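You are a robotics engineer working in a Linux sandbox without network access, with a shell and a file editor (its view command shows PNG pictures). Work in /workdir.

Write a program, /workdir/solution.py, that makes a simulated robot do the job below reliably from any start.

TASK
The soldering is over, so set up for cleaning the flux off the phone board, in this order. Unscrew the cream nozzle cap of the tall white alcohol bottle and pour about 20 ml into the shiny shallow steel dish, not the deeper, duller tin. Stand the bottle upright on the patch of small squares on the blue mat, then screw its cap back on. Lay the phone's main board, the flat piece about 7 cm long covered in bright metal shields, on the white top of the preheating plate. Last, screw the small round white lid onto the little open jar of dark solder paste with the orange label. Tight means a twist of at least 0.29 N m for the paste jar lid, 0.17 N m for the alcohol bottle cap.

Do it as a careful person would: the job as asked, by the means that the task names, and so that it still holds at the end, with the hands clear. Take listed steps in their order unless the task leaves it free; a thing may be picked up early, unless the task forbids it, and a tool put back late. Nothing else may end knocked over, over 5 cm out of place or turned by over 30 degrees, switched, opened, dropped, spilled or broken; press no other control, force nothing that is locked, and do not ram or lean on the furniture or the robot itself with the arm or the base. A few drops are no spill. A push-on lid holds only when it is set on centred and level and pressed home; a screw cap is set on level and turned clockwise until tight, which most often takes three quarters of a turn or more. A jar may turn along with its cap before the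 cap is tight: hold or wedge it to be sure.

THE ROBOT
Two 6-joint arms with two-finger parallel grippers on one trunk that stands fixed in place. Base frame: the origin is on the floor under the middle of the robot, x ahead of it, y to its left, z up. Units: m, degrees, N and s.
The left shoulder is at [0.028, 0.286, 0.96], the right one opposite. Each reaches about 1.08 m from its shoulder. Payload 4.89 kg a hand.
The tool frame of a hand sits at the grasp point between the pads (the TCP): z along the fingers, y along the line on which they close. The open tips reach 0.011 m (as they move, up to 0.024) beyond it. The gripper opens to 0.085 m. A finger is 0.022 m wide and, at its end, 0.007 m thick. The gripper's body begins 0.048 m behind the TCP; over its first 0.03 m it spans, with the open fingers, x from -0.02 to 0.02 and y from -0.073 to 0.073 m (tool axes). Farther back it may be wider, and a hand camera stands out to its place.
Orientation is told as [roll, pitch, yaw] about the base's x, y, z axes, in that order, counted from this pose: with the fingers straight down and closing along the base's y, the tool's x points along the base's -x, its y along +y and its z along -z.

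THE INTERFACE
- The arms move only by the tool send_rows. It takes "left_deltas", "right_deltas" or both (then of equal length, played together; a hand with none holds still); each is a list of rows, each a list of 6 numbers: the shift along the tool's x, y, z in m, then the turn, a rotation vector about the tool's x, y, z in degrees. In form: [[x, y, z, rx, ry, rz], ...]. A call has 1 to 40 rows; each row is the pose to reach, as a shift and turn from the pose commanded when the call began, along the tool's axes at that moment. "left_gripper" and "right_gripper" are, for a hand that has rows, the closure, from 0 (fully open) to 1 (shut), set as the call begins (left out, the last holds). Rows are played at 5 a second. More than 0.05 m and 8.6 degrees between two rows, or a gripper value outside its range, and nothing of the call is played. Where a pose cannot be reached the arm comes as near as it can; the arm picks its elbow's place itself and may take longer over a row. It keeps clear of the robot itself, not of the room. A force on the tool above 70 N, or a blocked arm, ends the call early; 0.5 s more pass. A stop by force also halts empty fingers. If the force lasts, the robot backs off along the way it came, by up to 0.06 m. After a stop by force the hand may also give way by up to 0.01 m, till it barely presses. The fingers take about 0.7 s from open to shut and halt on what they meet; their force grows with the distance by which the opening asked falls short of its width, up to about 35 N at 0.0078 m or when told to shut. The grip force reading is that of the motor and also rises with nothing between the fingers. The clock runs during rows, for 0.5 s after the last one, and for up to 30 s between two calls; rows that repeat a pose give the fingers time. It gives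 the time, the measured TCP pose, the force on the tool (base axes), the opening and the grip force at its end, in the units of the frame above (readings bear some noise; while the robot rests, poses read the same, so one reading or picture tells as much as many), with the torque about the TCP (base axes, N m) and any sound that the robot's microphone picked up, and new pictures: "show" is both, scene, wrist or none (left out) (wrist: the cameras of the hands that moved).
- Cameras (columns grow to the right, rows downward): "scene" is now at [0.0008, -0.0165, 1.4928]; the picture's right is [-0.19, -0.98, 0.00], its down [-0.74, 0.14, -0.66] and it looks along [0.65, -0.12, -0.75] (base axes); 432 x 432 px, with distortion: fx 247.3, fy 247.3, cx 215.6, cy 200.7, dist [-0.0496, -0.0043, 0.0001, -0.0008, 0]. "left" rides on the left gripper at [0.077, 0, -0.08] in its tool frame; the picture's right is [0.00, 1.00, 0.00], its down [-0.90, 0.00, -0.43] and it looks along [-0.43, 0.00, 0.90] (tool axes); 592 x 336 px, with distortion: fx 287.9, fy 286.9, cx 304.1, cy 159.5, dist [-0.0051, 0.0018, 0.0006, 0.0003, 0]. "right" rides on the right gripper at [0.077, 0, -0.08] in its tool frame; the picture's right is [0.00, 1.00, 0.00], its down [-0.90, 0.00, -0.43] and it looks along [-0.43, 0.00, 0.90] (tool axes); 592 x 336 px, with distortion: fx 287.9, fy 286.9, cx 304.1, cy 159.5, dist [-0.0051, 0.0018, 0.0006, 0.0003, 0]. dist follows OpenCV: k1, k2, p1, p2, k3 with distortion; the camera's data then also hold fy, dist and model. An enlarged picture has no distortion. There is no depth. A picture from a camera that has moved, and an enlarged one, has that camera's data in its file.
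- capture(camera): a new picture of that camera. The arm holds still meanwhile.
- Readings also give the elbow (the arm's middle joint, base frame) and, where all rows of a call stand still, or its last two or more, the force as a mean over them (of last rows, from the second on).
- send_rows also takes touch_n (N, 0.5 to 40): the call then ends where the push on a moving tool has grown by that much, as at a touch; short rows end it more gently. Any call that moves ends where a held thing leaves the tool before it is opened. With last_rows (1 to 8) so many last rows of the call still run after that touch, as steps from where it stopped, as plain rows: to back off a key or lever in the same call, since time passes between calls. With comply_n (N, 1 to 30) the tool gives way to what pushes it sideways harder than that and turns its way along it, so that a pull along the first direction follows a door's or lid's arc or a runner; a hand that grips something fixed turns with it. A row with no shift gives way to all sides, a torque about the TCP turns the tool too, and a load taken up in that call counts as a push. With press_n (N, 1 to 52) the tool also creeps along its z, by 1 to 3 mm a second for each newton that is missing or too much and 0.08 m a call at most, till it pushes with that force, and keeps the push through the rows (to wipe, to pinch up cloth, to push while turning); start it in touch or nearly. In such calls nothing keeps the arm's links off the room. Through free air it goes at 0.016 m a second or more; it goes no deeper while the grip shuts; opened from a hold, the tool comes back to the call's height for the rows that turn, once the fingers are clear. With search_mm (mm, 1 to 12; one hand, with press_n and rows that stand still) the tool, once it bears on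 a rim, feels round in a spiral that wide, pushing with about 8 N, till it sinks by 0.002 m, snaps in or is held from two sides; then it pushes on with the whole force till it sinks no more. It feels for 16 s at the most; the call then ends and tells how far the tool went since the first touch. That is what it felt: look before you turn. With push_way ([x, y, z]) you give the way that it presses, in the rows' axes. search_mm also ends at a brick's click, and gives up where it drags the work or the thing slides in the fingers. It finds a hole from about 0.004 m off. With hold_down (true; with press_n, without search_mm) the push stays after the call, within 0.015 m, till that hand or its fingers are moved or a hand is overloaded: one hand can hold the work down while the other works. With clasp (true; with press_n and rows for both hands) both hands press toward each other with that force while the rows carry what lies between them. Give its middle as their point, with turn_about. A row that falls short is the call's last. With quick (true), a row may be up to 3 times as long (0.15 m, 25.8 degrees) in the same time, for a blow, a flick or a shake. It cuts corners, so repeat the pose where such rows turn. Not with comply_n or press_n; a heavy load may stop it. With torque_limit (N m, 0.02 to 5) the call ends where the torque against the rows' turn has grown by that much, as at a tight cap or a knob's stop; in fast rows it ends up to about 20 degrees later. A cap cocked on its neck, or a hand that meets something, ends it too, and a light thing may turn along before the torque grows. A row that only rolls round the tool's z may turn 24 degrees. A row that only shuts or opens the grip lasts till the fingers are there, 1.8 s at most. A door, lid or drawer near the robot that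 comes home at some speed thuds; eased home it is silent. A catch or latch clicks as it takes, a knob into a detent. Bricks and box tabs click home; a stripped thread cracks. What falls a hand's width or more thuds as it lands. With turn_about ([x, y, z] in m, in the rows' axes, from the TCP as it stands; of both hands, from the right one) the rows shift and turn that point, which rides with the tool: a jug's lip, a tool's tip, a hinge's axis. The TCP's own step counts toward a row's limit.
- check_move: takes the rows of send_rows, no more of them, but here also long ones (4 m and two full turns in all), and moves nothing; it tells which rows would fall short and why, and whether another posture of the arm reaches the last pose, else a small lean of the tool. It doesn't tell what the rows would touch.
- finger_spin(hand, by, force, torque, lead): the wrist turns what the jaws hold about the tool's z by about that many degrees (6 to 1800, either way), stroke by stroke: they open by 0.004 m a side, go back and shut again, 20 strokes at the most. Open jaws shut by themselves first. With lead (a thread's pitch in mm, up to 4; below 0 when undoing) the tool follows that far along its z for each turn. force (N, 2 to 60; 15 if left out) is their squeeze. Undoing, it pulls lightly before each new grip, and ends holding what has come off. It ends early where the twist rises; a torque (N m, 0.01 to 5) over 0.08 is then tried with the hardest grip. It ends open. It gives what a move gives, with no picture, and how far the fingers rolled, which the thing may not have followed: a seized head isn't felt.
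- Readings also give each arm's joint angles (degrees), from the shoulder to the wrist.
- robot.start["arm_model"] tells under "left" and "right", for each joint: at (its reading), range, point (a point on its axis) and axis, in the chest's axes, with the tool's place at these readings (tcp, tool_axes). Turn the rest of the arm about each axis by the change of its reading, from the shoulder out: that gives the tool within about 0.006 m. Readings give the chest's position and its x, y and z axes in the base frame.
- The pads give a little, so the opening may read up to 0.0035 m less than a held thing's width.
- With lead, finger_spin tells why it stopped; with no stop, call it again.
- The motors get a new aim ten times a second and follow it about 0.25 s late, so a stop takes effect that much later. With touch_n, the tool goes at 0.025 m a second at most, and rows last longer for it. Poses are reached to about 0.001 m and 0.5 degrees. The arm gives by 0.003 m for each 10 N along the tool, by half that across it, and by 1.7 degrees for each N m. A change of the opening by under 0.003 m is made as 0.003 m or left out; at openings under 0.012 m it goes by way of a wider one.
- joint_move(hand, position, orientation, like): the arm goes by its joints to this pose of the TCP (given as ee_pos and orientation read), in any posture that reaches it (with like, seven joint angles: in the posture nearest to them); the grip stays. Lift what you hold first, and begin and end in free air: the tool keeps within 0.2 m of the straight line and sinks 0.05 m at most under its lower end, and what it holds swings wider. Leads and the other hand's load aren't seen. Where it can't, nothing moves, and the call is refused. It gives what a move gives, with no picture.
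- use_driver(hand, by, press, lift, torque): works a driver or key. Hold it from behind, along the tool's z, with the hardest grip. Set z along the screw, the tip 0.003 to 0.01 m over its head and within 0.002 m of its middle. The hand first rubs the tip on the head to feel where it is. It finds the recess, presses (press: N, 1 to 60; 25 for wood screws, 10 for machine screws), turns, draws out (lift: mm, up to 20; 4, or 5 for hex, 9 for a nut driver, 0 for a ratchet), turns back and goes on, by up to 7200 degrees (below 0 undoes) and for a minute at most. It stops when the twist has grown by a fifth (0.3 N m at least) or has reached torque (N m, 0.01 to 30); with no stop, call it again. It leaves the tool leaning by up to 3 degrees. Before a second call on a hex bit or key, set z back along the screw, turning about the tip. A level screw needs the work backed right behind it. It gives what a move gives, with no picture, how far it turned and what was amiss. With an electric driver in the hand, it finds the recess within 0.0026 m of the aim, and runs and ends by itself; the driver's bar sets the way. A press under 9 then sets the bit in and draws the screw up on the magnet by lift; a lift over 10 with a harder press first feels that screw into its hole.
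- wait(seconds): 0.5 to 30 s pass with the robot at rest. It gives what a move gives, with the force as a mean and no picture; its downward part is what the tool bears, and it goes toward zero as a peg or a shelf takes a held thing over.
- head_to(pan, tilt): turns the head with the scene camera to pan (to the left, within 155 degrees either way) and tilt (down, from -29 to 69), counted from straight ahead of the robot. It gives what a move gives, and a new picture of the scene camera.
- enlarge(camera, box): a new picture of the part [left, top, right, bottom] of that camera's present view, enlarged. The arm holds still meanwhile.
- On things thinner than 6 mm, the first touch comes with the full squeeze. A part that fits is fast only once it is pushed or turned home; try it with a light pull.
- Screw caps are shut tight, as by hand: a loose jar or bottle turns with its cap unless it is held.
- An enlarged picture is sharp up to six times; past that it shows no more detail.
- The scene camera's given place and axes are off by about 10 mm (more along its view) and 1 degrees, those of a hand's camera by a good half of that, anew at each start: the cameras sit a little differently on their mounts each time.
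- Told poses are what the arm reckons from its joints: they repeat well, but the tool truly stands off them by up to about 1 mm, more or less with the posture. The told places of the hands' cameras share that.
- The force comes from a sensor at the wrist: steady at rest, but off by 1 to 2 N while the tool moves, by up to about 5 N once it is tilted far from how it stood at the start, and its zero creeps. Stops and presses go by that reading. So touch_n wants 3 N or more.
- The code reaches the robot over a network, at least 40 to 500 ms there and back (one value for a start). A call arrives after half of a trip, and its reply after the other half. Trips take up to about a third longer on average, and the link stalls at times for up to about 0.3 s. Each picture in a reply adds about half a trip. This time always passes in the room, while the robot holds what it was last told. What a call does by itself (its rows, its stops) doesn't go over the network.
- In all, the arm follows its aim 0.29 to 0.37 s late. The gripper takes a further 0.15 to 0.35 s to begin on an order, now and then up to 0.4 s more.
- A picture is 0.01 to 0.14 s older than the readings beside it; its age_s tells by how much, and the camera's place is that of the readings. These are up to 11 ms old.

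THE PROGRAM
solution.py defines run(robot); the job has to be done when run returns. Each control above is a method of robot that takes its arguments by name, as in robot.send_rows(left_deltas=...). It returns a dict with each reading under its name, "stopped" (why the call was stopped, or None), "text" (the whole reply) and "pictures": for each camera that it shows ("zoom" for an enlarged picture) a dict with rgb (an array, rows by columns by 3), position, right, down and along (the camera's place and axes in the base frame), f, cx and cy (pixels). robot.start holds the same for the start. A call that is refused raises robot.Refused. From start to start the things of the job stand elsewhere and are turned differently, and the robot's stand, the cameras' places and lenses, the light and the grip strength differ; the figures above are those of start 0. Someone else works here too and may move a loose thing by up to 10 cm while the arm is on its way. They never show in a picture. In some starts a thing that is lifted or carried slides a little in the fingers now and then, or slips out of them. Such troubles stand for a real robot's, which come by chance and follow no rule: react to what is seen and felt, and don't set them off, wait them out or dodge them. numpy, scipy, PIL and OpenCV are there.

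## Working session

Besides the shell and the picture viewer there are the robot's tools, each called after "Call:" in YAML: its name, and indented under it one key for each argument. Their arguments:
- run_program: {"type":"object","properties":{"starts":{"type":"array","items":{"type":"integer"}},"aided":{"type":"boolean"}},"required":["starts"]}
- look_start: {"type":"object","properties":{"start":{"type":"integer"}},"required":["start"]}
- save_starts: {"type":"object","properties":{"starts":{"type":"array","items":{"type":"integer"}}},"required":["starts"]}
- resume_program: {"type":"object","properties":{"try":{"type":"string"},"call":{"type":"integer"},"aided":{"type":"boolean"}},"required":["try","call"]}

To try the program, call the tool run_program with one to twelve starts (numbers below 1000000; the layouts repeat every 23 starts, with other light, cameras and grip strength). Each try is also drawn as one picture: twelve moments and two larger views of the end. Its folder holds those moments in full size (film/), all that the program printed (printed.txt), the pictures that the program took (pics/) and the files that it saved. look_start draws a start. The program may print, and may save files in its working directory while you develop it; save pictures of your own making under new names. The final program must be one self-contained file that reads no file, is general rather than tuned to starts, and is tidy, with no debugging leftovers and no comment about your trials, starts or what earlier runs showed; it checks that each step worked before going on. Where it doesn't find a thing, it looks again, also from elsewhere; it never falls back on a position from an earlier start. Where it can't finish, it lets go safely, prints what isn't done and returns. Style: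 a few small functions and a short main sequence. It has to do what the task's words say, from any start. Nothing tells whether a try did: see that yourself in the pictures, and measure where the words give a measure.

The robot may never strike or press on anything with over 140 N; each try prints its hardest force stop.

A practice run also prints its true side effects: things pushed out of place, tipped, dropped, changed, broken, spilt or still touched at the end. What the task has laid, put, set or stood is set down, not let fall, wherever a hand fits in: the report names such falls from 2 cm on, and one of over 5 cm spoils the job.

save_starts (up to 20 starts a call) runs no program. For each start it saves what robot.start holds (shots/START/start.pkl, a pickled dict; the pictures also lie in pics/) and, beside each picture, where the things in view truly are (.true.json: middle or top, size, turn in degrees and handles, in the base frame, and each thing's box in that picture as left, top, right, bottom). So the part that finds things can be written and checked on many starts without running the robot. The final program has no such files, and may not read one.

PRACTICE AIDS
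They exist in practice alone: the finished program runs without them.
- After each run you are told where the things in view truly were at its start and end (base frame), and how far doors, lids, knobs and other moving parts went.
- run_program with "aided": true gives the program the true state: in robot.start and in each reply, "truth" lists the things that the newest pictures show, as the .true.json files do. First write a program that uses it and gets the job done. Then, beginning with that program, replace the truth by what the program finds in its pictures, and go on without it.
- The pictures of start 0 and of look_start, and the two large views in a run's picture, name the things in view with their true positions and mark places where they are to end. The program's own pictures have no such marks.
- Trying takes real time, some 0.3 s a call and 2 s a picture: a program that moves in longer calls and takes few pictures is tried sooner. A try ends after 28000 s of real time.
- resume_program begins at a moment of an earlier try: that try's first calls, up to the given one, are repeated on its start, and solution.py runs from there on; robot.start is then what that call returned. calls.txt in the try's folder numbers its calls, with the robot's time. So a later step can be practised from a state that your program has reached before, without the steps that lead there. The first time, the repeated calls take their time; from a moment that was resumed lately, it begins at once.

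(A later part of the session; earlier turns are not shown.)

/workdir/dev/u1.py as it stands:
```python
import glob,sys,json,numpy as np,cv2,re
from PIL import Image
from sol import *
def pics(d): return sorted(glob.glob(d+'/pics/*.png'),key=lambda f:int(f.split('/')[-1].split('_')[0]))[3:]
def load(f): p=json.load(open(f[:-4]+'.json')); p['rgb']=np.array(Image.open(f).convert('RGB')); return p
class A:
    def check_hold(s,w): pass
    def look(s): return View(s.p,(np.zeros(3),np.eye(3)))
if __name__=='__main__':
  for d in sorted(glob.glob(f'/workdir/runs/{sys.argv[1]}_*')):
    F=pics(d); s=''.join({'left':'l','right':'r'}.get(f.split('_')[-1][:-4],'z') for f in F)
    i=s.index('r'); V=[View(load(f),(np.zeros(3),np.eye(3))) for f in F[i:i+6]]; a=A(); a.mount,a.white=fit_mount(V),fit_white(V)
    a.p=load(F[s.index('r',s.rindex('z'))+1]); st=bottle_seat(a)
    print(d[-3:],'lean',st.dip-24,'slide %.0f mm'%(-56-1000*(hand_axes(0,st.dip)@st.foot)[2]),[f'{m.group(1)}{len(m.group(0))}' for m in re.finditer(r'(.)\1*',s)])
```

Call:
run_program:
  starts: [208,209,210,211,212,213,214,215,216,217,218,219]

```text
start 208: the program ran to its end; ended at 650 s after 382 calls; force stops 0; side effects: none; picture: runs/057_start208/film.png
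truly, at the start (base frame, m): alcohol bottle middle [0.499, -0.096, 0.803], turned 145.0 degrees; steel dipping dish middle [0.618, -0.066, 0.764], turned 57.0 degrees; mat screw grid top [0.549, 0.124, 0.753], turned -90.0 degrees; phone main board middle [0.548, -0.175, 0.751], turned -141.0 degrees; preheating plate top top [0.805, -0.11, 0.829], turned -90.0 degrees; solder paste jar middle [0.427, 0.158, 0.769], turned 32.0 degrees; alcohol bottle cap middle [0.499, -0.096, 0.865], turned 145.0 degrees; scrap tin middle [0.655, -0.21, 0.768], turned -90.0 degrees; scrap shield middle [0.643, -0.203, 0.755], turned -120.0 degrees; scrap shield middle [0.655, -0.224, 0.755], turned 0.0 degrees; marker pen cap middle [0.653, 0.272, 0.757], turned -1.0 degrees; vibration motor middle [0.631, 0.307, 0.754], turned -90.0 degrees; scrap shield middle [0.667, -0.203, 0.755], turned 120.0 degrees; preheating plate switch middle [0.717, -0.19, 0.775], turned to -0.0 degrees (shut 0.0, open 44.0); proximity sensor middle [0.634, 0.337, 0.754], turned -90.0 degrees; solder mask vial middle [0.672, 0.358, 0.759], turned 1.0 degrees
truly, at the end (base frame, m): alcohol bottle middle [0.593, 0.111, 0.806], turned 162.0 degrees; steel dipping dish middle [0.618, -0.066, 0.764], turned 57.0 degrees; mat screw grid top [0.549, 0.124, 0.753], turned -90.0 degrees; phone main board middle [0.799, -0.11, 0.83], turned 91.0 degrees; preheating plate top top [0.805, -0.11, 0.829], turned -90.0 degrees; solder paste jar middle [0.425, 0.158, 0.769], turned 33.0 degrees; flux syringe middle [0.512, 0.328, 0.762], turned 118.0 degrees; toothbrush middle [0.475, 0.417, 0.758], turned 129.0 degrees; grey screwdriver middle [0.479, 0.343, 0.761], turned 125.0 degrees; crumpled tissue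 middle [0.55, 0.44, 0.76]; steel spatula middle [0.558, 0.407, 0.755], turned 128.0 degrees; flux syringe cap middle [0.479, 0.31, 0.762], turned 118.0 degrees; charging board middle [0.577, 0.364, 0.754], turned -90.0 degrees; flex cable middle [0.583, 0.339, 0.755], turned -90.0 degrees; dark sim tray middle [0.602, 0.385, 0.756], turned -90.0 degrees; earpiece speaker middle [0.504, 0.298, 0.754], turned -89.0 degrees
truly, parts that move: preheating plate switch turns from 0 (shut) to 44 (open) degrees: -0 at the start, -0 to -0 on the way, -0 at the end; plate temperature dial turns from 0 (shut) to 270 (open) degrees: 0 at the start, 0 to 0 on the way, 0 at the end; tweezers arm turns from 0 (shut) to 3 (open) degrees: -0 at the start, -0 to -0 on the way, -0 at the end
Poured about 21 ml.
Tightened the cap to 0.29 N m.
Tightened the lid to 0.48 N m.
The bench is set up.

start 209: the program ran to its end; ended at 666 s after 380 calls; force stops 0; side effects: none; picture: runs/057_start209/film.png
truly, at the start (base frame, m): alcohol bottle middle [0.453, -0.032, 0.803], turned 75.0 degrees; steel dipping dish middle [0.646, -0.078, 0.764], turned 130.0 degrees; mat screw grid top [0.549, 0.124, 0.753], turned -90.0 degrees; phone main board middle [0.575, 0.013, 0.751], turned 175.0 degrees; preheating plate top top [0.805, -0.11, 0.829], turned -90.0 degrees; solder paste jar middle [0.459, 0.108, 0.768], turned 164.0 degrees; paste jar lid middle [0.52, 0.19, 0.757], turned -90.0 degrees; phone battery middle [0.567, 0.27, 0.76], turned -91.0 degrees; plastic pry pick middle [0.495, 0.25, 0.753], turned -90.0 degrees; opened phone middle [0.579, 0.268, 0.757], turned -91.0 degrees; stencil case middle [0.462, 0.25, 0.754], turned -90.0 degrees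; alcohol bottle cap middle [0.453, -0.032, 0.865], turned 75.0 degrees; earpiece speaker middle [0.504, 0.298, 0.754], turned -89.0 degrees; flux syringe cap middle [0.479, 0.31, 0.762], turned 118.0 degrees; flux syringe middle [0.512, 0.328, 0.762], turned 118.0 degrees; marker pen middle [0.653, 0.222, 0.757], turned -1.0 degrees
truly, at the end (base frame, m): alcohol bottle middle [0.606, 0.106, 0.806], turned 76.0 degrees; steel dipping dish middle [0.646, -0.078, 0.764], turned 130.0 degrees; mat screw grid top [0.549, 0.124, 0.753], turned -90.0 degrees; phone main board middle [0.805, -0.109, 0.83], turned 92.0 degrees; preheating plate top top [0.805, -0.11, 0.829], turned -90.0 degrees; solder paste jar middle [0.459, 0.107, 0.768], turned 161.0 degrees; flux syringe middle [0.512, 0.328, 0.762], turned 118.0 degrees; toothbrush middle [0.475, 0.417, 0.758], turned 129.0 degrees; grey screwdriver middle [0.479, 0.343, 0.761], turned 125.0 degrees; crumpled tissue middle [0.55, 0.44, 0.76]; flux syringe cap middle [0.479, 0.31, 0.762], turned 118.0 degrees; charging board middle [0.577, 0.364, 0.754], turned -90.0 degrees; green film scrap middle [0.587, 0.394, 0.753], turned -90.0 degrees; flex cable middle [0.583, 0.339, 0.755], turned -90.0 degrees; dark sim tray middle [0.602, 0.385, 0.756], turned -90.0 degrees; earpiece speaker middle [0.504, 0.298, 0.754], turned -89.0 degrees
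truly, parts that move: plate temperature dial turns from 0 (shut) to 270 (open) degrees: 0 at the start, 0 to 0 on the way, 0 at the end; preheating plate switch turns from 0 (shut) to 44 (open) degrees: -0 at the start, -0 to -0 on the way, -0 at the end; tweezers arm turns from 0 (shut) to 3 (open) degrees: -0 at the start, -0 to -0 on the way, -0 at the end; focus knob turns from -300 (shut) to 300 (open) degrees: -0.2 at the start, -0.2 to -0.2 on the way, -0.2 at the end
Poured about 20 ml.
Tightened the cap to 0.33 N m.
Tightened the lid to 0.44 N m.
The bench is set up.

start 210: the program ran to its end; ended at 643 s after 363 calls; force stops 0; side effects: none; picture: runs/057_start210/film.png
truly, at the start (base frame, m): alcohol bottle middle [0.635, -0.011, 0.803], turned 0.0 degrees; steel dipping dish middle [0.629, 0.08, 0.764], turned -127.0 degrees; mat screw grid top [0.549, 0.174, 0.753], turned -90.0 degrees; phone main board middle [0.475, -0.062, 0.751], turned 124.0 degrees; preheating plate top top [0.805, -0.06, 0.829], turned -90.0 degrees; solder paste jar middle [0.425, 0.165, 0.769], turned 52.0 degrees; phone battery middle [0.567, 0.32, 0.76], turned -91.0 degrees; paste jar lid middle [0.52, 0.24, 0.757], turned -90.0 degrees; opened phone middle [0.579, 0.318, 0.757], turned -91.0 degrees; plastic pry pick middle [0.495, 0.3, 0.753], turned -90.0 degrees; earpiece speaker middle [0.504, 0.348, 0.754], turned -89.0 degrees; flux syringe cap middle [0.479, 0.36, 0.762], turned 118.0 degrees; flux syringe middle [0.512, 0.378, 0.762], turned 118.0 degrees; stencil case middle [0.462, 0.3, 0.754], turned -90.0 degrees; grey screwdriver middle [0.479, 0.393, 0.761], turned 125.0 degrees; marker pen middle [0.653, 0.272,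 0.757], turned -1.0 degrees
truly, at the end (base frame, m): alcohol bottle middle [0.592, 0.16, 0.806], turned 18.0 degrees; steel dipping dish middle [0.629, 0.08, 0.764], turned -127.0 degrees; mat screw grid top [0.549, 0.174, 0.753], turned -90.0 degrees; phone main board middle [0.799, -0.059, 0.83], turned 91.0 degrees; preheating plate top top [0.805, -0.06, 0.829], turned -90.0 degrees; solder paste jar middle [0.427, 0.165, 0.769], turned 39.0 degrees; flux syringe middle [0.512, 0.378, 0.762], turned 118.0 degrees; flux syringe cap middle [0.479, 0.36, 0.762], turned 118.0 degrees; grey screwdriver middle [0.479, 0.393, 0.761], turned 125.0 degrees; earpiece speaker middle [0.504, 0.348, 0.754], turned -89.0 degrees; phone battery middle [0.567, 0.32, 0.76], turned -91.0 degrees; alcohol bottle cap middle [0.592, 0.16, 0.868], turned 110.0 degrees; flex cable middle [0.583, 0.389, 0.755], turned -90.0 degrees; charging board middle [0.577, 0.414, 0.754], turned -90.0 degrees; opened phone middle [0.579, 0.318, 0.757], turned -91.0 degrees; toothbrush middle [0.475, 0.467, 0.758], turned 129.0 degrees
truly, parts that move: plate temperature dial turns from 0 (shut) to 270 (open) degrees: 0 at the start, 0 to 0 on the way, 0 at the end; preheating plate switch turns from 0 (shut) to 44 (open) degrees: -0 at the start, -0 to -0 on the way, -0 at the end; tweezers arm turns from 0 (shut) to 3 (open) degrees: -0 at the start, -0 to -0 on the way, -0 at the end
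Poured about 19 ml.
Tightened the cap to 0.30 N m.
Tightened the lid to 0.44 N m.
The bench is set up.

start 211: the program ran to its end; ended at 762 s after 437 calls; force stops 0; side effects: none; picture: runs/057_start211/film.png
truly, at the start (base frame, m): alcohol bottle middle [0.618, -0.045, 0.803], turned -49.0 degrees; steel dipping dish middle [0.518, -0.038, 0.764], turned -166.0 degrees; mat screw grid top [0.599, 0.124, 0.753], turned -90.0 degrees; phone main board middle [0.607, -0.112, 0.751], turned -17.0 degrees; preheating plate top top [0.855, -0.11, 0.829], turned -90.0 degrees; solder paste jar middle [0.662, 0.127, 0.768], turned 52.0 degrees; alcohol bottle cap middle [0.618, -0.045, 0.865], turned -49.0 degrees; scrap tin middle [0.705, -0.21, 0.768], turned -90.0 degrees; scrap shield middle [0.693, -0.203, 0.755], turned -120.0 degrees; scrap shield middle [0.705, -0.224, 0.755], turned 0.0 degrees; scrap shield middle [0.717, -0.203, 0.755], turned 120.0 degrees; preheating plate switch middle [0.767, -0.19, 0.775], turned to -0.0 degrees (shut 0.0, open 44.0); plate temperature dial middle [0.77, -0.134, 0.779], turned to 0.0 degrees (shut 0.0, open 270.0); phone battery middle [0.617, 0.27, 0.76], turned -91.0 degrees; opened phone middle [0.629, 0.268, 0.757], turned -91.0 degrees; flux syringe middle [0.562, 0.328, 0.762], turned 118.0 degrees
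truly, at the end (base frame, m): alcohol bottle middle [0.541, 0.107, 0.806], turned -34.0 degrees; steel dipping dish middle [0.518, -0.038, 0.764], turned -166.0 degrees; mat screw grid top [0.599, 0.124, 0.753], turned -90.0 degrees; phone main board middle [0.856, -0.113, 0.83], turned 90.0 degrees; preheating plate top top [0.855, -0.11, 0.829], turned -90.0 degrees; solder paste jar middle [0.661, 0.127, 0.768], turned 32.0 degrees; grey screwdriver middle [0.529, 0.343, 0.761], turned 125.0 degrees; toothbrush middle [0.525, 0.417, 0.758], turned 129.0 degrees; flux syringe middle [0.562, 0.328, 0.762], turned 118.0 degrees; flux syringe cap middle [0.529, 0.31, 0.762], turned 118.0 degrees; crumpled tissue middle [0.6, 0.44, 0.76]; earpiece speaker middle [0.554, 0.298, 0.754], turned -89.0 degrees; flex cable middle [0.633, 0.339, 0.755], turned -90.0 degrees; stencil case middle [0.512, 0.25, 0.754], turned -90.0 degrees; plastic pry pick middle [0.545, 0.25, 0.753], turned -90.0 degrees; phone battery middle [0.617, 0.27, 0.76], turned -91.0 degrees
truly, parts that move: preheating plate switch turns from 0 (shut) to 44 (open) degrees: -0 at the start, -0 to -0 on the way, -0 at the end; plate temperature dial turns from 0 (shut) to 270 (open) degrees: 0 at the start, 0 to 0 on the way, 0 at the end; tweezers arm turns from 0 (shut) to 3 (open) degrees: -0 at the start, -0 to -0 on the way, -0 at the end
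Poured about 21 ml.
Tightened the cap to 0.29 N m.
Tightened the lid to 0.41 N m.
The bench is set up.

start 212: the program ran to its end; ended at 713 s after 430 calls; force stops 0; side effects: none; picture: runs/057_start212/film.png
truly, at the start (base frame, m): alcohol bottle middle [0.433, -0.089, 0.803], turned -21.0 degrees; steel dipping dish middle [0.611, -0.041, 0.764], turned -105.0 degrees; mat screw grid top [0.549, 0.124, 0.753], turned -90.0 degrees; phone main board middle [0.489, -0.151, 0.751], turned -43.0 degrees; preheating plate top top [0.805, -0.11, 0.829], turned -90.0 degrees; solder paste jar middle [0.592, 0.14, 0.768], turned 8.0 degrees; marker pen cap middle [0.653, 0.272, 0.757], turned -1.0 degrees; tweezers arm middle [0.677, 0.261, 0.757], turned to -0.0 degrees (shut 0.0, open 3.0); purple screwdriver middle [0.671, 0.253, 0.757], turned 2.0 degrees; solder mask vial middle [0.672, 0.358, 0.759], turned 1.0 degrees; vibration motor middle [0.631, 0.307, 0.754], turned -90.0 degrees; boot lead middle [0.669, 0.358, 0.759], turned -91.0 degrees; solder mask vial cap middle [0.672, 0.368, 0.759], turned 1.0 degrees; proximity sensor middle [0.634, 0.337, 0.754], turned -90.0 degrees; tweezers middle [0.677, 0.268, 0.754], turned -177.0 degrees; coin motor middle [0.616, 0.355, 0.754], turned -90.0 degrees
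truly, at the end (base frame, m): alcohol bottle middle [0.493, 0.106, 0.806], turned -20.0 degrees; steel dipping dish middle [0.611, -0.041, 0.764], turned -105.0 degrees; mat screw grid top [0.549, 0.124, 0.753], turned -90.0 degrees; phone main board middle [0.81, -0.114, 0.83], turned 91.0 degrees; preheating plate top top [0.805, -0.11, 0.829], turned -90.0 degrees; solder paste jar middle [0.592, 0.14, 0.768], turned -3.0 degrees; flux syringe middle [0.512, 0.328, 0.762], turned 118.0 degrees; crumpled tissue middle [0.55, 0.44, 0.76]; toothbrush middle [0.475, 0.417, 0.758], turned 129.0 degrees; grey screwdriver middle [0.479, 0.343, 0.761], turned 125.0 degrees; flux syringe cap middle [0.479, 0.31, 0.762], turned 118.0 degrees; charging board middle [0.577, 0.364, 0.754], turned -90.0 degrees; flex cable middle [0.583, 0.339, 0.755], turned -90.0 degrees; earpiece speaker middle [0.504, 0.298, 0.754], turned -89.0 degrees; phone battery middle [0.567, 0.27, 0.76], turned -91.0 degrees; opened phone middle [0.579, 0.268, 0.757], turned -91.0 degrees
truly, parts that move: tweezers arm turns from 0 (shut) to 3 (open) degrees: -0 at the start, -0 to -0 on the way, -0 at the end; plate temperature dial turns from 0 (shut) to 270 (open) degrees: 0 at the start, 0 to 0 on the way, 0 at the end; preheating plate switch turns from 0 (shut) to 44 (open) degrees: -0 at the start, -0 to -0 on the way, -0 at the end; focus knob turns from -300 (shut) to 300 (open) degrees: -0.2 at the start, -0.2 to -0.2 on the way, -0.2 at the end
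Poured about 21 ml.
Tightened the cap to 0.28 N m.
Tightened the lid to 0.44 N m.
The bench is set up.

start 213: the program ran to its end; ended at 694 s after 367 calls; force stops 0; side effects: none; picture: runs/057_start213/film.png
truly, at the start (base frame, m): alcohol bottle middle [0.53, 0.085, 0.803], turned 5.0 degrees; steel dipping dish middle [0.639, 0.078, 0.764], turned -107.0 degrees; mat screw grid top [0.549, 0.174, 0.753], turned -90.0 degrees; phone main board middle [0.589, -0.022, 0.751], turned 110.0 degrees; preheating plate top top [0.805, -0.06, 0.829], turned -90.0 degrees; solder paste jar middle [0.537, 0.187, 0.768], turned -155.0 degrees; phone battery middle [0.567, 0.32, 0.76], turned -91.0 degrees; marker pen cap middle [0.653, 0.322, 0.757], turned -1.0 degrees; opened phone middle [0.579, 0.318, 0.757], turned -91.0 degrees; marker pen middle [0.653, 0.272, 0.757], turned -1.0 degrees; purple screwdriver middle [0.671, 0.303, 0.757], turned 2.0 degrees; vibration motor middle [0.631, 0.357, 0.754], turned -90.0 degrees; tweezers arm middle [0.677, 0.311, 0.757], turned to -0.0 degrees (shut 0.0, open 3.0); alcohol bottle cap middle [0.53, 0.085, 0.865], turned 5.0 degrees; tweezers middle [0.677, 0.318, 0.754], turned -177.0 degrees; flex cable middle [0.583, 0.389, 0.755], turned -90.0 degrees
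truly, at the end (base frame, m): alcohol bottle middle [0.606, 0.159, 0.806], turned 9.0 degrees; steel dipping dish middle [0.639, 0.078, 0.764], turned -107.0 degrees; mat screw grid top [0.549, 0.174, 0.753], turned -90.0 degrees; phone main board middle [0.803, -0.062, 0.83], turned 91.0 degrees; preheating plate top top [0.805, -0.06, 0.829], turned -90.0 degrees; solder paste jar middle [0.536, 0.187, 0.768], turned -164.0 degrees; flux syringe middle [0.512, 0.378, 0.762], turned 118.0 degrees; grey screwdriver middle [0.479, 0.393, 0.761], turned 125.0 degrees; earpiece speaker middle [0.504, 0.348, 0.754], turned -89.0 degrees; phone battery middle [0.567, 0.32, 0.76], turned -91.0 degrees; flex cable middle [0.583, 0.389, 0.755], turned -90.0 degrees; alcohol bottle cap middle [0.606, 0.159, 0.868], turned 106.0 degrees; opened phone middle [0.579, 0.318, 0.757], turned -91.0 degrees; plastic pry pick middle [0.495, 0.3, 0.753], turned -90.0 degrees; toothbrush middle [0.475, 0.467, 0.758], turned 129.0 degrees; crumpled tissue middle [0.55, 0.49, 0.76]
truly, parts that move: tweezers arm turns from 0 (shut) to 3 (open) degrees: -0 at the start, -0 to -0 on the way, -0 at the end; plate temperature dial turns from 0 (shut) to 270 (open) degrees: 0 at the start, 0 to 0 on the way, 0 at the end; preheating plate switch turns from 0 (shut) to 44 (open) degrees: -0 at the start, -0 to -0 on the way, -0 at the end
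Poured about 19 ml.
Tightened the cap to 0.31 N m.
Tightened the lid to 0.49 N m.
The bench is set up.

start 214: the program ran to its end; ended at 676 s after 367 calls; force stops 0; side effects: none; picture: runs/057_start214/film.png
truly, at the start (base frame, m): alcohol bottle middle [0.427, 0.012, 0.803], turned 141.0 degrees; steel dipping dish middle [0.589, -0.084, 0.764], turned -170.0 degrees; mat screw grid top [0.499, 0.124, 0.753], turned -90.0 degrees; phone main board middle [0.515, -0.165, 0.751], turned 127.0 degrees; preheating plate top top [0.755, -0.11, 0.829], turned -90.0 degrees; solder paste jar middle [0.439, 0.128, 0.768], turned -176.0 degrees; preheating plate switch middle [0.667, -0.19, 0.775], turned to -0.0 degrees (shut 0.0, open 44.0); scrap tin middle [0.605, -0.21, 0.768], turned -90.0 degrees; alcohol bottle cap middle [0.427, 0.012, 0.865], turned 141.0 degrees; plate temperature dial middle [0.67, -0.134, 0.779], turned to 0.0 degrees (shut 0.0, open 270.0); scrap shield middle [0.593, -0.203, 0.755], turned -120.0 degrees; scrap shield middle [0.605, -0.224, 0.755], turned 0.0 degrees; scrap shield middle [0.617, -0.203, 0.755], turned 120.0 degrees; phone battery middle [0.517, 0.27, 0.76], turned -91.0 degrees; paste jar lid middle [0.47, 0.19, 0.757], turned -90.0 degrees; opened phone middle [0.529, 0.268, 0.757], turned -91.0 degrees
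truly, at the end (base frame, m): alcohol bottle middle [0.546, 0.106, 0.806], turned 140.0 degrees; steel dipping dish middle [0.589, -0.084, 0.764], turned -170.0 degrees; mat screw grid top [0.499, 0.124, 0.753], turned -90.0 degrees; phone main board middle [0.753, -0.108, 0.83], turned 91.0 degrees; preheating plate top top [0.755, -0.11, 0.829], turned -90.0 degrees; solder paste jar middle [0.4, 0.171, 0.768], turned 173.0 degrees; dark sim tray middle [0.552, 0.385, 0.756], turned -90.0 degrees; charging board middle [0.527, 0.364, 0.754], turned -90.0 degrees; steel spatula middle [0.508, 0.407, 0.755], turned 128.0 degrees; crumpled tissue middle [0.5, 0.44, 0.76]; flux syringe middle [0.462, 0.328, 0.762], turned 118.0 degrees; rear camera middle [0.565, 0.375, 0.755], turned -90.0 degrees; flex cable middle [0.533, 0.339, 0.755], turned -90.0 degrees; coin motor middle [0.566, 0.355, 0.754], turned -90.0 degrees; small shield can middle [0.582, 0.389, 0.754], turned -90.0 degrees; used wick piece middle [0.451, 0.386, 0.753], turned -90.0 degrees
truly, parts that move: preheating plate switch turns from 0 (shut) to 44 (open) degrees: -0 at the start, -0 to -0 on the way, -0 at the end; plate temperature dial turns from 0 (shut) to 270 (open) degrees: 0 at the start, 0 to 0 on the way, 0 at the end; tweezers arm turns from 0 (shut) to 3 (open) degrees: -0 at the start, -0 to -0 on the way, -0 at the end
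Poured about 20 ml.
Tightened the cap to 0.30 N m.
Tightened the lid to 0.48 N m.
The bench is set up.

start 215: the program ran to its end; ended at 604 s after 365 calls; force stops 0; side effects: none; picture: runs/057_start215/film.png
truly, at the start (base frame, m): alcohol bottle middle [0.465, -0.048, 0.803], turned 159.0 degrees; steel dipping dish middle [0.548, -0.143, 0.764], turned -130.0 degrees; mat screw grid top [0.549, 0.174, 0.753], turned -90.0 degrees; phone main board middle [0.426, -0.119, 0.751], turned 132.0 degrees; preheating plate top top [0.805, -0.06, 0.829], turned -90.0 degrees; solder paste jar middle [0.44, 0.156, 0.768], turned 5.0 degrees; alcohol bottle cap middle [0.465, -0.048, 0.865], turned 159.0 degrees; tweezers arm middle [0.677, 0.311, 0.757], turned to -0.0 degrees (shut 0.0, open 3.0); marker pen middle [0.653, 0.272, 0.757], turned -1.0 degrees; purple screwdriver middle [0.671, 0.303, 0.757], turned 2.0 degrees; iron stand middle [0.735, 0.265, 0.772], turned -90.0 degrees; marker pen cap middle [0.653, 0.322, 0.757], turned -1.0 degrees; tweezers middle [0.677, 0.318, 0.754], turned -177.0 degrees; vibration motor middle [0.631, 0.357, 0.754], turned -90.0 degrees; opened phone middle [0.579, 0.318, 0.757], turned -91.0 degrees; phone battery middle [0.567, 0.32, 0.76], turned -91.0 degrees
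truly, at the end (base frame, m): alcohol bottle middle [0.593, 0.155, 0.806], turned 169.0 degrees; steel dipping dish middle [0.548, -0.143, 0.764], turned -130.0 degrees; mat screw grid top [0.549, 0.174, 0.753], turned -90.0 degrees; phone main board middle [0.805, -0.057, 0.83], turned 91.0 degrees; preheating plate top top [0.805, -0.06, 0.829], turned -90.0 degrees; solder paste jar middle [0.44, 0.156, 0.768], turned 1.0 degrees; flux syringe middle [0.512, 0.378, 0.762], turned 118.0 degrees; flux syringe cap middle [0.479, 0.36, 0.762], turned 118.0 degrees; grey screwdriver middle [0.478, 0.393, 0.761], turned 125.0 degrees; earpiece speaker middle [0.504, 0.348, 0.754], turned -89.0 degrees; phone battery middle [0.567, 0.32, 0.76], turned -91.0 degrees; flex cable middle [0.583, 0.389, 0.755], turned -90.0 degrees; used wick piece middle [0.501, 0.436, 0.753], turned -90.0 degrees; charging board middle [0.577, 0.414, 0.754], turned -90.0 degrees; steel spatula middle [0.558, 0.457, 0.755], turned 128.0 degrees; alcohol bottle cap middle [0.593, 0.155, 0.868], turned -96.0 degrees
truly, parts that move: tweezers arm turns from 0 (shut) to 3 (open) degrees: -0 at the start, -0 to -0 on the way, -0 at the end; plate temperature dial turns from 0 (shut) to 270 (open) degrees: 0 at the start, 0 to 0 on the way, 0 at the end; preheating plate switch turns from 0 (shut) to 44 (open) degrees: -0 at the start, -0 to -0 on the way, -0 at the end
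Poured about 20 ml.
Tightened the cap to 0.31 N m.
Tightened the lid to 0.45 N m.
The bench is set up.

start 216: the program ran to its end; ended at 829 s after 467 calls; force stops 0; side effects: none; picture: runs/057_start216/film.png
truly, at the start (base frame, m): alcohol bottle middle [0.538, 0.07, 0.803], turned -177.0 degrees; steel dipping dish middle [0.565, -0.062, 0.764], turned 170.0 degrees; mat screw grid top [0.549, 0.174, 0.753], turned -90.0 degrees; phone main board middle [0.47, -0.06, 0.751], turned -44.0 degrees; preheating plate top top [0.805, -0.06, 0.829], turned -90.0 degrees; solder paste jar middle [0.455, 0.146, 0.768], turned 55.0 degrees; solder mask vial cap middle [0.672, 0.418, 0.759], turned 1.0 degrees; solder mask vial middle [0.672, 0.408, 0.759], turned 1.0 degrees; boot lead middle [0.669, 0.408, 0.759], turned -91.0 degrees; rear camera middle [0.615, 0.425, 0.755], turned -90.0 degrees; dark sim tray middle [0.602, 0.435, 0.756], turned -90.0 degrees; coin motor middle [0.616, 0.405, 0.754], turned -90.0 degrees; small shield can middle [0.632, 0.439, 0.754], turned -90.0 degrees; proximity sensor middle [0.634, 0.387, 0.754], turned -90.0 degrees; front camera middle [0.617, 0.453, 0.755], turned -91.0 degrees; volume key strip middle [0.639, 0.452, 0.754], turned -90.0 degrees
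truly, at the end (base frame, m): alcohol bottle middle [0.599, 0.158, 0.806], turned -170.0 degrees; steel dipping dish middle [0.565, -0.062, 0.764], turned 170.0 degrees; mat screw grid top [0.549, 0.174, 0.753], turned -90.0 degrees; phone main board middle [0.806, -0.064, 0.83], turned 89.0 degrees; preheating plate top top [0.805, -0.06, 0.829], turned -90.0 degrees; solder paste jar middle [0.456, 0.146, 0.768], turned 48.0 degrees; flux syringe middle [0.512, 0.378, 0.762], turned 118.0 degrees; flux syringe cap middle [0.479, 0.36, 0.762], turned 118.0 degrees; grey screwdriver middle [0.479, 0.393, 0.761], turned 125.0 degrees; earpiece speaker middle [0.504, 0.348, 0.754], turned -89.0 degrees; phone battery middle [0.567, 0.32, 0.76], turned -91.0 degrees; flex cable middle [0.583, 0.389, 0.755], turned -90.0 degrees; charging board middle [0.577, 0.414, 0.754], turned -90.0 degrees; alcohol bottle cap middle [0.599, 0.158, 0.868], turned 164.0 degrees; steel spatula middle [0.558, 0.457, 0.755], turned 128.0 degrees; opened phone middle [0.579, 0.318, 0.757], turned -91.0 degrees
truly, parts that move: plate temperature dial turns from 0 (shut) to 270 (open) degrees: 0 at the start, 0 to 0 on the way, 0 at the end; preheating plate switch turns from 0 (shut) to 44 (open) degrees: -0 at the start, -0 to -0 on the way, -0 at the end; tweezers arm turns from 0 (shut) to 3 (open) degrees: -0 at the start, -0 to -0 on the way, -0 at the end
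Poured about 22 ml.
Tightened the cap to 0.29 N m.
Tightened the lid to 0.44 N m.
The bench is set up.

start 217: the program ran to its end; ended at 692 s after 369 calls; force stops 0; side effects: none; picture: runs/057_start217/film.png
truly, at the start (base frame, m): alcohol bottle middle [0.38, -0.072, 0.803], turned 25.0 degrees; steel dipping dish middle [0.563, -0.102, 0.764], turned -120.0 degrees; mat screw grid top [0.499, 0.074, 0.753], turned -90.0 degrees; phone main board middle [0.514, -0.246, 0.751], turned -146.0 degrees; preheating plate top top [0.755, -0.16, 0.829], turned -90.0 degrees; solder paste jar middle [0.55, 0.094, 0.768], turned -33.0 degrees; marker pen middle [0.603, 0.172, 0.757], turned -1.0 degrees; paste jar lid middle [0.47, 0.14, 0.757], turned -90.0 degrees; phone battery middle [0.517, 0.22, 0.76], turned -91.0 degrees; opened phone middle [0.529, 0.218, 0.757], turned -91.0 degrees; alcohol bottle cap middle [0.38, -0.072, 0.865], turned 25.0 degrees; marker pen cap middle [0.603, 0.222, 0.757], turned -1.0 degrees; scrap tin middle [0.605, -0.26, 0.768], turned -90.0 degrees; purple screwdriver middle [0.621, 0.203, 0.757], turned 2.0 degrees; tweezers arm middle [0.627, 0.211, 0.757], turned to -0.0 degrees (shut 0.0, open 3.0); preheating plate switch middle [0.667, -0.24, 0.775], turned to -0.0 degrees (shut 0.0, open 44.0)
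truly, at the end (base frame, m): alcohol bottle middle [0.442, 0.051, 0.806], turned 14.0 degrees; steel dipping dish middle [0.563, -0.102, 0.764], turned -120.0 degrees; mat screw grid top [0.499, 0.074, 0.753], turned -90.0 degrees; phone main board middle [0.751, -0.163, 0.83], turned 90.0 degrees; preheating plate top top [0.755, -0.16, 0.829], turned -90.0 degrees; solder paste jar middle [0.55, 0.094, 0.768], turned -44.0 degrees; focus knob middle [0.561, 0.624, 0.965], turned to -0.2 degrees (shut -300.0, open 300.0); crumpled tissue middle [0.5, 0.39, 0.76]; charging board middle [0.527, 0.314, 0.754], turned -90.0 degrees; loudspeaker module middle [0.596, 0.392, 0.754], turned -90.0 degrees; toothbrush middle [0.425, 0.367, 0.758], turned 129.0 degrees; flex cable middle [0.533, 0.289, 0.755], turned -90.0 degrees; flux syringe middle [0.462, 0.278, 0.762], turned 118.0 degrees; shield plate middle [0.607, 0.353, 0.754], turned -90.0 degrees; steel pry card middle [0.596, 0.435, 0.753], turned -89.0 degrees; black screwdriver middle [0.544, 0.534, 0.768], turned -174.0 degrees
truly, parts that move: tweezers arm turns from 0 (shut) to 3 (open) degrees: -0 at the start, -0 to -0 on the way, -0 at the end; preheating plate switch turns from 0 (shut) to 44 (open) degrees: -0 at the start, -0 to -0 on the way, -0 at the end; focus knob turns from -300 (shut) to 300 (open) degrees: -0.2 at the start, -0.2 to -0.2 on the way, -0.2 at the end; plate temperature dial turns from 0 (shut) to 270 (open) degrees: 0 at the start, 0 to 0 on the way, 0 at the end
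Poured about 19 ml.
Tightened the cap to 0.29 N m.
Tightened the lid to 0.48 N m.
The bench is set up.

start 218: the program ran to its end; ended at 632 s after 367 calls; force stops 0; side effects: none; picture: runs/057_start218/film.png
truly, at the start (base frame, m): alcohol bottle middle [0.498, -0.178, 0.803], turned 121.0 degrees; steel dipping dish middle [0.66, -0.07, 0.764], turned 79.0 degrees; mat screw grid top [0.549, 0.124, 0.753], turned -90.0 degrees; phone main board middle [0.572, -0.192, 0.751], turned 62.0 degrees; preheating plate top top [0.805, -0.11, 0.829], turned -90.0 degrees; solder paste jar middle [0.426, 0.127, 0.769], turned 35.0 degrees; alcohol bottle cap middle [0.498, -0.178, 0.865], turned 121.0 degrees; paste jar lid middle [0.52, 0.19, 0.757], turned -90.0 degrees; phone battery middle [0.567, 0.27, 0.76], turned -91.0 degrees; plastic pry pick middle [0.495, 0.25, 0.753], turned -90.0 degrees; scrap tin middle [0.655, -0.21, 0.768], turned -90.0 degrees; opened phone middle [0.579, 0.268, 0.757], turned -91.0 degrees; stencil case middle [0.462, 0.25, 0.754], turned -90.0 degrees; flux syringe cap middle [0.479, 0.31, 0.762], turned 118.0 degrees; earpiece speaker middle [0.504, 0.298, 0.754], turned -89.0 degrees; scrap shield middle [0.655, -0.224, 0.755], turned 0.0 degrees
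truly, at the end (base frame, m): alcohol bottle middle [0.601, 0.111, 0.806], turned 141.0 degrees; steel dipping dish middle [0.66, -0.07, 0.764], turned 79.0 degrees; mat screw grid top [0.549, 0.124, 0.753], turned -90.0 degrees; phone main board middle [0.802, -0.107, 0.83], turned 90.0 degrees; preheating plate top top [0.805, -0.11, 0.829], turned -90.0 degrees; solder paste jar middle [0.429, 0.127, 0.769], turned 26.0 degrees; flux syringe middle [0.512, 0.328, 0.762], turned 118.0 degrees; crumpled tissue middle [0.55, 0.44, 0.76]; toothbrush middle [0.475, 0.417, 0.758], turned 129.0 degrees; grey screwdriver middle [0.479, 0.343, 0.761], turned 125.0 degrees; flux syringe cap middle [0.479, 0.31, 0.762], turned 118.0 degrees; charging board middle [0.577, 0.364, 0.754], turned -90.0 degrees; green film scrap middle [0.587, 0.394, 0.753], turned -90.0 degrees; flex cable middle [0.583, 0.339, 0.755], turned -90.0 degrees; dark sim tray middle [0.602, 0.385, 0.756], turned -90.0 degrees; earpiece speaker middle [0.504, 0.298, 0.754], turned -89.0 degrees
truly, parts that move: plate temperature dial turns from 0 (shut) to 270 (open) degrees: 0 at the start, 0 to 0 on the way, 0 at the end; preheating plate switch turns from 0 (shut) to 44 (open) degrees: -0 at the start, -0 to -0 on the way, -0 at the end; tweezers arm turns from 0 (shut) to 3 (open) degrees: -0 at the start, -0 to -0 on the way, -0 at the end; focus knob turns from -300 (shut) to 300 (open) degrees: -0.2 at the start, -0.2 to -0.2 on the way, -0.2 at the end
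Poured about 19 ml.
Tightened the cap to 0.28 N m.
Tightened the lid to 0.50 N m.
The bench is set up.

start 219: the program ran to its end; ended at 879 s after 435 calls; force stops 0; side effects: none; picture: runs/057_start219/film.png
truly, at the start (base frame, m): alcohol bottle middle [0.45, -0.066, 0.803], turned -95.0 degrees; steel dipping dish middle [0.624, -0.066, 0.764], turned -134.0 degrees; mat screw grid top [0.549, 0.074, 0.753], turned -90.0 degrees; phone main board middle [0.514, -0.24, 0.751], turned 38.0 degrees; preheating plate top top [0.805, -0.16, 0.829], turned -90.0 degrees; solder paste jar middle [0.583, 0.093, 0.768], turned 163.0 degrees; scrap tin middle [0.655, -0.26, 0.768], turned -90.0 degrees; scrap shield middle [0.643, -0.253, 0.755], turned -120.0 degrees; scrap shield middle [0.655, -0.274, 0.755], turned 0.0 degrees; alcohol bottle cap middle [0.45, -0.066, 0.865], turned -95.0 degrees; phone battery middle [0.567, 0.22, 0.76], turned -91.0 degrees; marker pen middle [0.653, 0.172, 0.757], turned -1.0 degrees; opened phone middle [0.579, 0.218, 0.757], turned -91.0 degrees; scrap shield middle [0.667, -0.253, 0.755], turned 120.0 degrees; paste jar lid middle [0.52, 0.14, 0.757], turned -90.0 degrees; marker pen cap middle [0.653, 0.222, 0.757], turned -1.0 degrees
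truly, at the end (base frame, m): alcohol bottle middle [0.492, 0.052, 0.806], turned -91.0 degrees; steel dipping dish middle [0.624, -0.066, 0.764], turned -134.0 degrees; mat screw grid top [0.549, 0.074, 0.753], turned -90.0 degrees; phone main board middle [0.804, -0.158, 0.83], turned 90.0 degrees; preheating plate top top [0.805, -0.16, 0.829], turned -90.0 degrees; solder paste jar middle [0.584, 0.094, 0.768], turned 158.0 degrees; focus knob middle [0.611, 0.624, 0.965], turned to -0.2 degrees (shut -300.0, open 300.0); crumpled tissue middle [0.55, 0.39, 0.76]; toothbrush middle [0.475, 0.367, 0.758], turned 129.0 degrees; flux syringe middle [0.512, 0.278, 0.762], turned 118.0 degrees; grey screwdriver middle [0.478, 0.293, 0.761], turned 125.0 degrees; flux syringe cap middle [0.479, 0.26, 0.762], turned 118.0 degrees; flex cable middle [0.583, 0.289, 0.755], turned -90.0 degrees; board holder middle [0.51, 0.523, 0.769], turned -64.0 degrees; black screwdriver middle [0.594, 0.535, 0.768], turned -174.0 degrees; earpiece speaker middle [0.504, 0.248, 0.754], turned -89.0 degrees
truly, parts that move: focus knob turns from -300 (shut) to 300 (open) degrees: -0.2 at the start, -0.2 to -0.2 on the way, -0.2 at the end; tweezers arm turns from 0 (shut) to 3 (open) degrees: -0 at the start, -0 to -0 on the way, -0 at the end; plate temperature dial turns from 0 (shut) to 270 (open) degrees: 0 at the start, 0 to 0 on the way, 0 at the end; preheating plate switch turns from 0 (shut) to 44 (open) degrees: -0 at the start, -0 to -0 on the way, -0 at the end; microscope head slides from -20 (shut) to 20 (open) mm: -0 at the start, -0 to -0 on the way, -0 at the end
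Poured about 21 ml.
Tightened the cap to 0.30 N m.
Tightened the lid to 0.48 N m.
The bench is set up.
```

```bash
cd /workdir/dev; cat ends.py; python ends.py 057; python u1.py 057; cat u2.py
```

```text
import glob,sys,json,numpy as np,cv2
from PIL import Image
T=[]
for d in sorted(glob.glob(f'/workdir/runs/{sys.argv[1]}_*')):
    F=sorted(glob.glob(d+'/pics/*.png'),key=lambda f:int(f.split('/')[-1].split('_')[0]))
    R=[f for f in F if f.endswith('right.png')]; Lf=[f for f in F if f.endswith('left.png')]
    side=[f for f in R if abs(json.load(open(f[:-4]+'.json'))['along'][2]+.76)<.03 and abs(json.load(open(f[:-4]+'.json'))['along'][1])>.4]
    row=np.hstack([cv2.resize(np.array(Image.open(f).convert('RGB'))[:,110:490],(226,200),interpolation=cv2.INTER_AREA) for f in (side[-1],R[-1],Lf[-1])])
    cv2.putText(row,d.split('start')[1],(4,18),0,.6,(255,255,0),2); T.append(row)
    print(d.split('/')[-1],''.join({'left':'l','right':'r'}.get(f.split('_')[-1][:-4],'z') for f in F[3:]))
T+=[T[0]*0]*(len(T)%2)
Image.fromarray(np.vstack([np.hstack(T[i:i+2]) for i in range(0,len(T),2)])).save('/tmp/a.png')
057_start208 llllllrrrrrrrrrlllrrrllzzzzzzzzzzzzzzzzzzzlllrrrrrrrrrrrrrrrrrlllllll
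057_start209 llllllrrrrrrrrrlllrrrllzzzzzzzzzzzzzzzzzlllrrrrrrrrrrrrrrlllllll
057_start210 llllllrrrrrrrrrlllrrrllzzzzzzzzzzzzzzzzzzlllrrrrrrrrrrrrrrlllllll
057_start211 llllllrrrrrrrrrlllrrrllzzzzzzzzzzzzzzzzzzzlllrrrrrrrrrrrrrrrrrrrrrrrrrrrlllllll
057_start212 llllllrrrrrrrrrlllrrrllzzzzzzzzzzzzzzzzzzzlllrrrrrrrrrrrrrrrrrrrrrrrrrrlllllll
057_start213 llllllrrrrrrrrrlllrrrllzzzzzzzzzzzzzzzzzzzlllrrrrrrrrrrrrrrlllllll
057_start214 llllllrrrrrrrrrlllrrrllzzzzzzzzzzzzzzzzzzlllrrrrrrrrrrrrrrllllllll
057_start215 llllllrrrrrrrrrlllrrrllzzzzzzzzzzzzzzzzzzzlllrrrrrrrrrrrrrrlllllll
057_start216 llllllrrrrrrrrrlllrllllllllllrrllzzzzzzzzzzzzzzzzzzlllrrrrrrrrrrrrrrrrrrrrrrrrrlllllll
057_start217 llllllrrrrrrrrrlllrrrllzzzzzzzzzzzzzzzzzzzzlllrrrrrrrrrrrrrrlllllll
057_start218 llllllrrrrrrrrrlllrrrllzzzzzzzzzzzzzzzzzzzlllrrrrrrrrrrrrrrlllllll
057_start219 llllllrrrrrrrrrlllrrrllzzzzzzzzzzzzzzzzzlllrrrrrrrrrrrrrrrrrrrrrrrrrrrrrrlllllll
208 lean 0 slide 1 mm ['l6', 'r9', 'l3', 'r3', 'l2', 'z19', 'l3', 'r17', 'l7']
209 lean 0 slide 0 mm ['l6', 'r9', 'l3', 'r3', 'l2', 'z17', 'l3', 'r14', 'l7']
210 lean 0 slide -2 mm ['l6', 'r9', 'l3', 'r3', 'l2', 'z18', 'l3', 'r14', 'l7']
211 lean 0 slide 0 mm ['l6', 'r9', 'l3', 'r3', 'l2', 'z19', 'l3', 'r27', 'l7']
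212 lean 0 slide 1 mm ['l6', 'r9', 'l3', 'r3', 'l2', 'z19', 'l3', 'r26', 'l7']
213 lean 0 slide 0 mm ['l6', 'r9', 'l3', 'r3', 'l2', 'z19', 'l3', 'r14', 'l7']
214 lean 0 slide 1 mm ['l6', 'r9', 'l3', 'r3', 'l2', 'z18', 'l3', 'r14', 'l8']
215 lean 0 slide -1 mm ['l6', 'r9', 'l3', 'r3', 'l2', 'z19', 'l3', 'r14', 'l7']
216 lean 0 slide 0 mm ['l6', 'r9', 'l3', 'r1', 'l10', 'r2', 'l2', 'z18', 'l3', 'r25', 'l7']
217 lean 8 slide 10 mm ['l6', 'r9', 'l3', 'r3', 'l2', 'z20', 'l3', 'r14', 'l7']
218 lean 0 slide 0 mm ['l6', 'r9', 'l3', 'r3', 'l2', 'z19', 'l3', 'r14', 'l7']
219 lean 0 slide -2 mm ['l6', 'r9', 'l3', 'r3', 'l2', 'z17', 'l3', 'r30', 'l7']
from u1 import *
np.set_printoptions(precision=3, suppress=True)
def tool_of(p):
    T=np.linalg.solve(CAMERA_AXES,np.array([p['right'],p['down'],p['along']])).T
    return np.array(p['position'])-T@CAMERA_PLACE,T
def views_of(d,hand='right'):
    F=[f for f in pics(d) if f.endswith(hand+'.png')]; P=[load(f) for f in F]
    V=[View(p,tool_of(p)) for p in P]; m,w=fit_mount(V[:6]),fit_white(V[:6])
    return [View(p,tool_of(p),m,w) for p in P]
if __name__=='__main__':
    V=views_of('/workdir/runs/048_start195')
    for v in V[-5:]:
        print(v.tool[0], search(KINDS['board'],[v],np.array([.69,-.145,TABLE]),.02), search(KINDS['board'],[v],np.array([.585,-.14,TABLE]),.13))
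    print(search(KINDS['board'],V[-4:],np.array([.69,-.145,TABLE]),.02))
    print(search(KINDS['board'],V[-4:],np.array([.585,-.14,TABLE]),.2))
```

View /tmp/a.png

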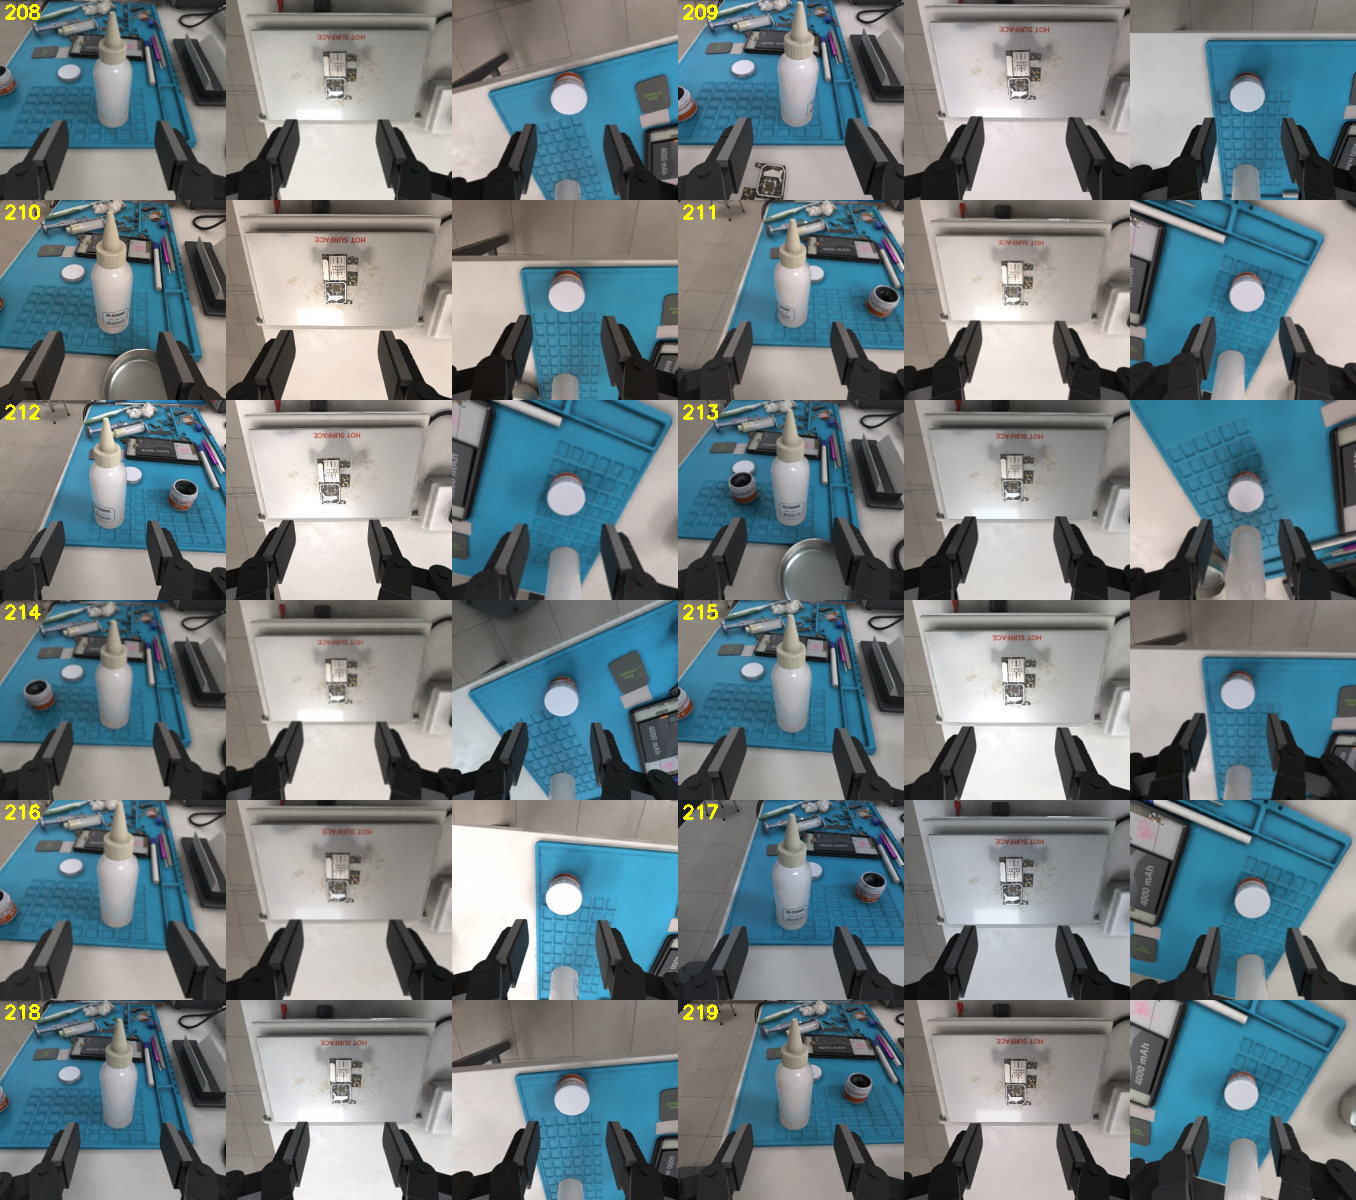

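```bash
cd /workdir/dev; cat > u3.py <<'E'
import glob,sys,json,numpy as np,cv2
from PIL import Image
def pics(d): return sorted(glob.glob(d+'/pics/*.png'),key=lambda f:int(f.split('/')[-1].split('_')[0]))
def tile(F,tag):
    T=[]
    for f in F:
        a=cv2.resize(np.array(Image.open(f).convert('RGB')),(280,159),interpolation=cv2.INTER_AREA)
        cv2.putText(a,tag+' '+f.split('/')[-1][:-4],(4,14),0,.45,(255,255,0),1); T.append(a)
    return T
def save(T,name,n=6):
    T+= [T[0]*0]*(-len(T)%n)
    Image.fromarray(np.vstack([np.hstack(T[i:i+n]) for i in range(0,len(T),n)])).save(name)
d='/workdir/runs/057_start'
T=tile([f for f in pics(d+'214') if f.endswith('left.png')][-9:],'214')
T+=tile([f for f in pics(d+'216') if f.endswith('left.png')][9:21],'216')
save(T,'/tmp/b.png')
T=[]
for s in ('211','212','216','219'):
    T+=tile([f for f in pics(d+s) if f.endswith('right.png')][-12:],s)
save(T,'/tmp/c.png')
E
python u3.py; for s in 211 212 214 216 217 219; do echo $s; grep -c . ../runs/057_start$s/calls.txt; grep -i -E "left the tool|thud|slip" ../runs/057_start$s/calls.txt | cut -c1-200; done
```

```text
211
437
212
430
214
367
216
467
217
369
219
435
```

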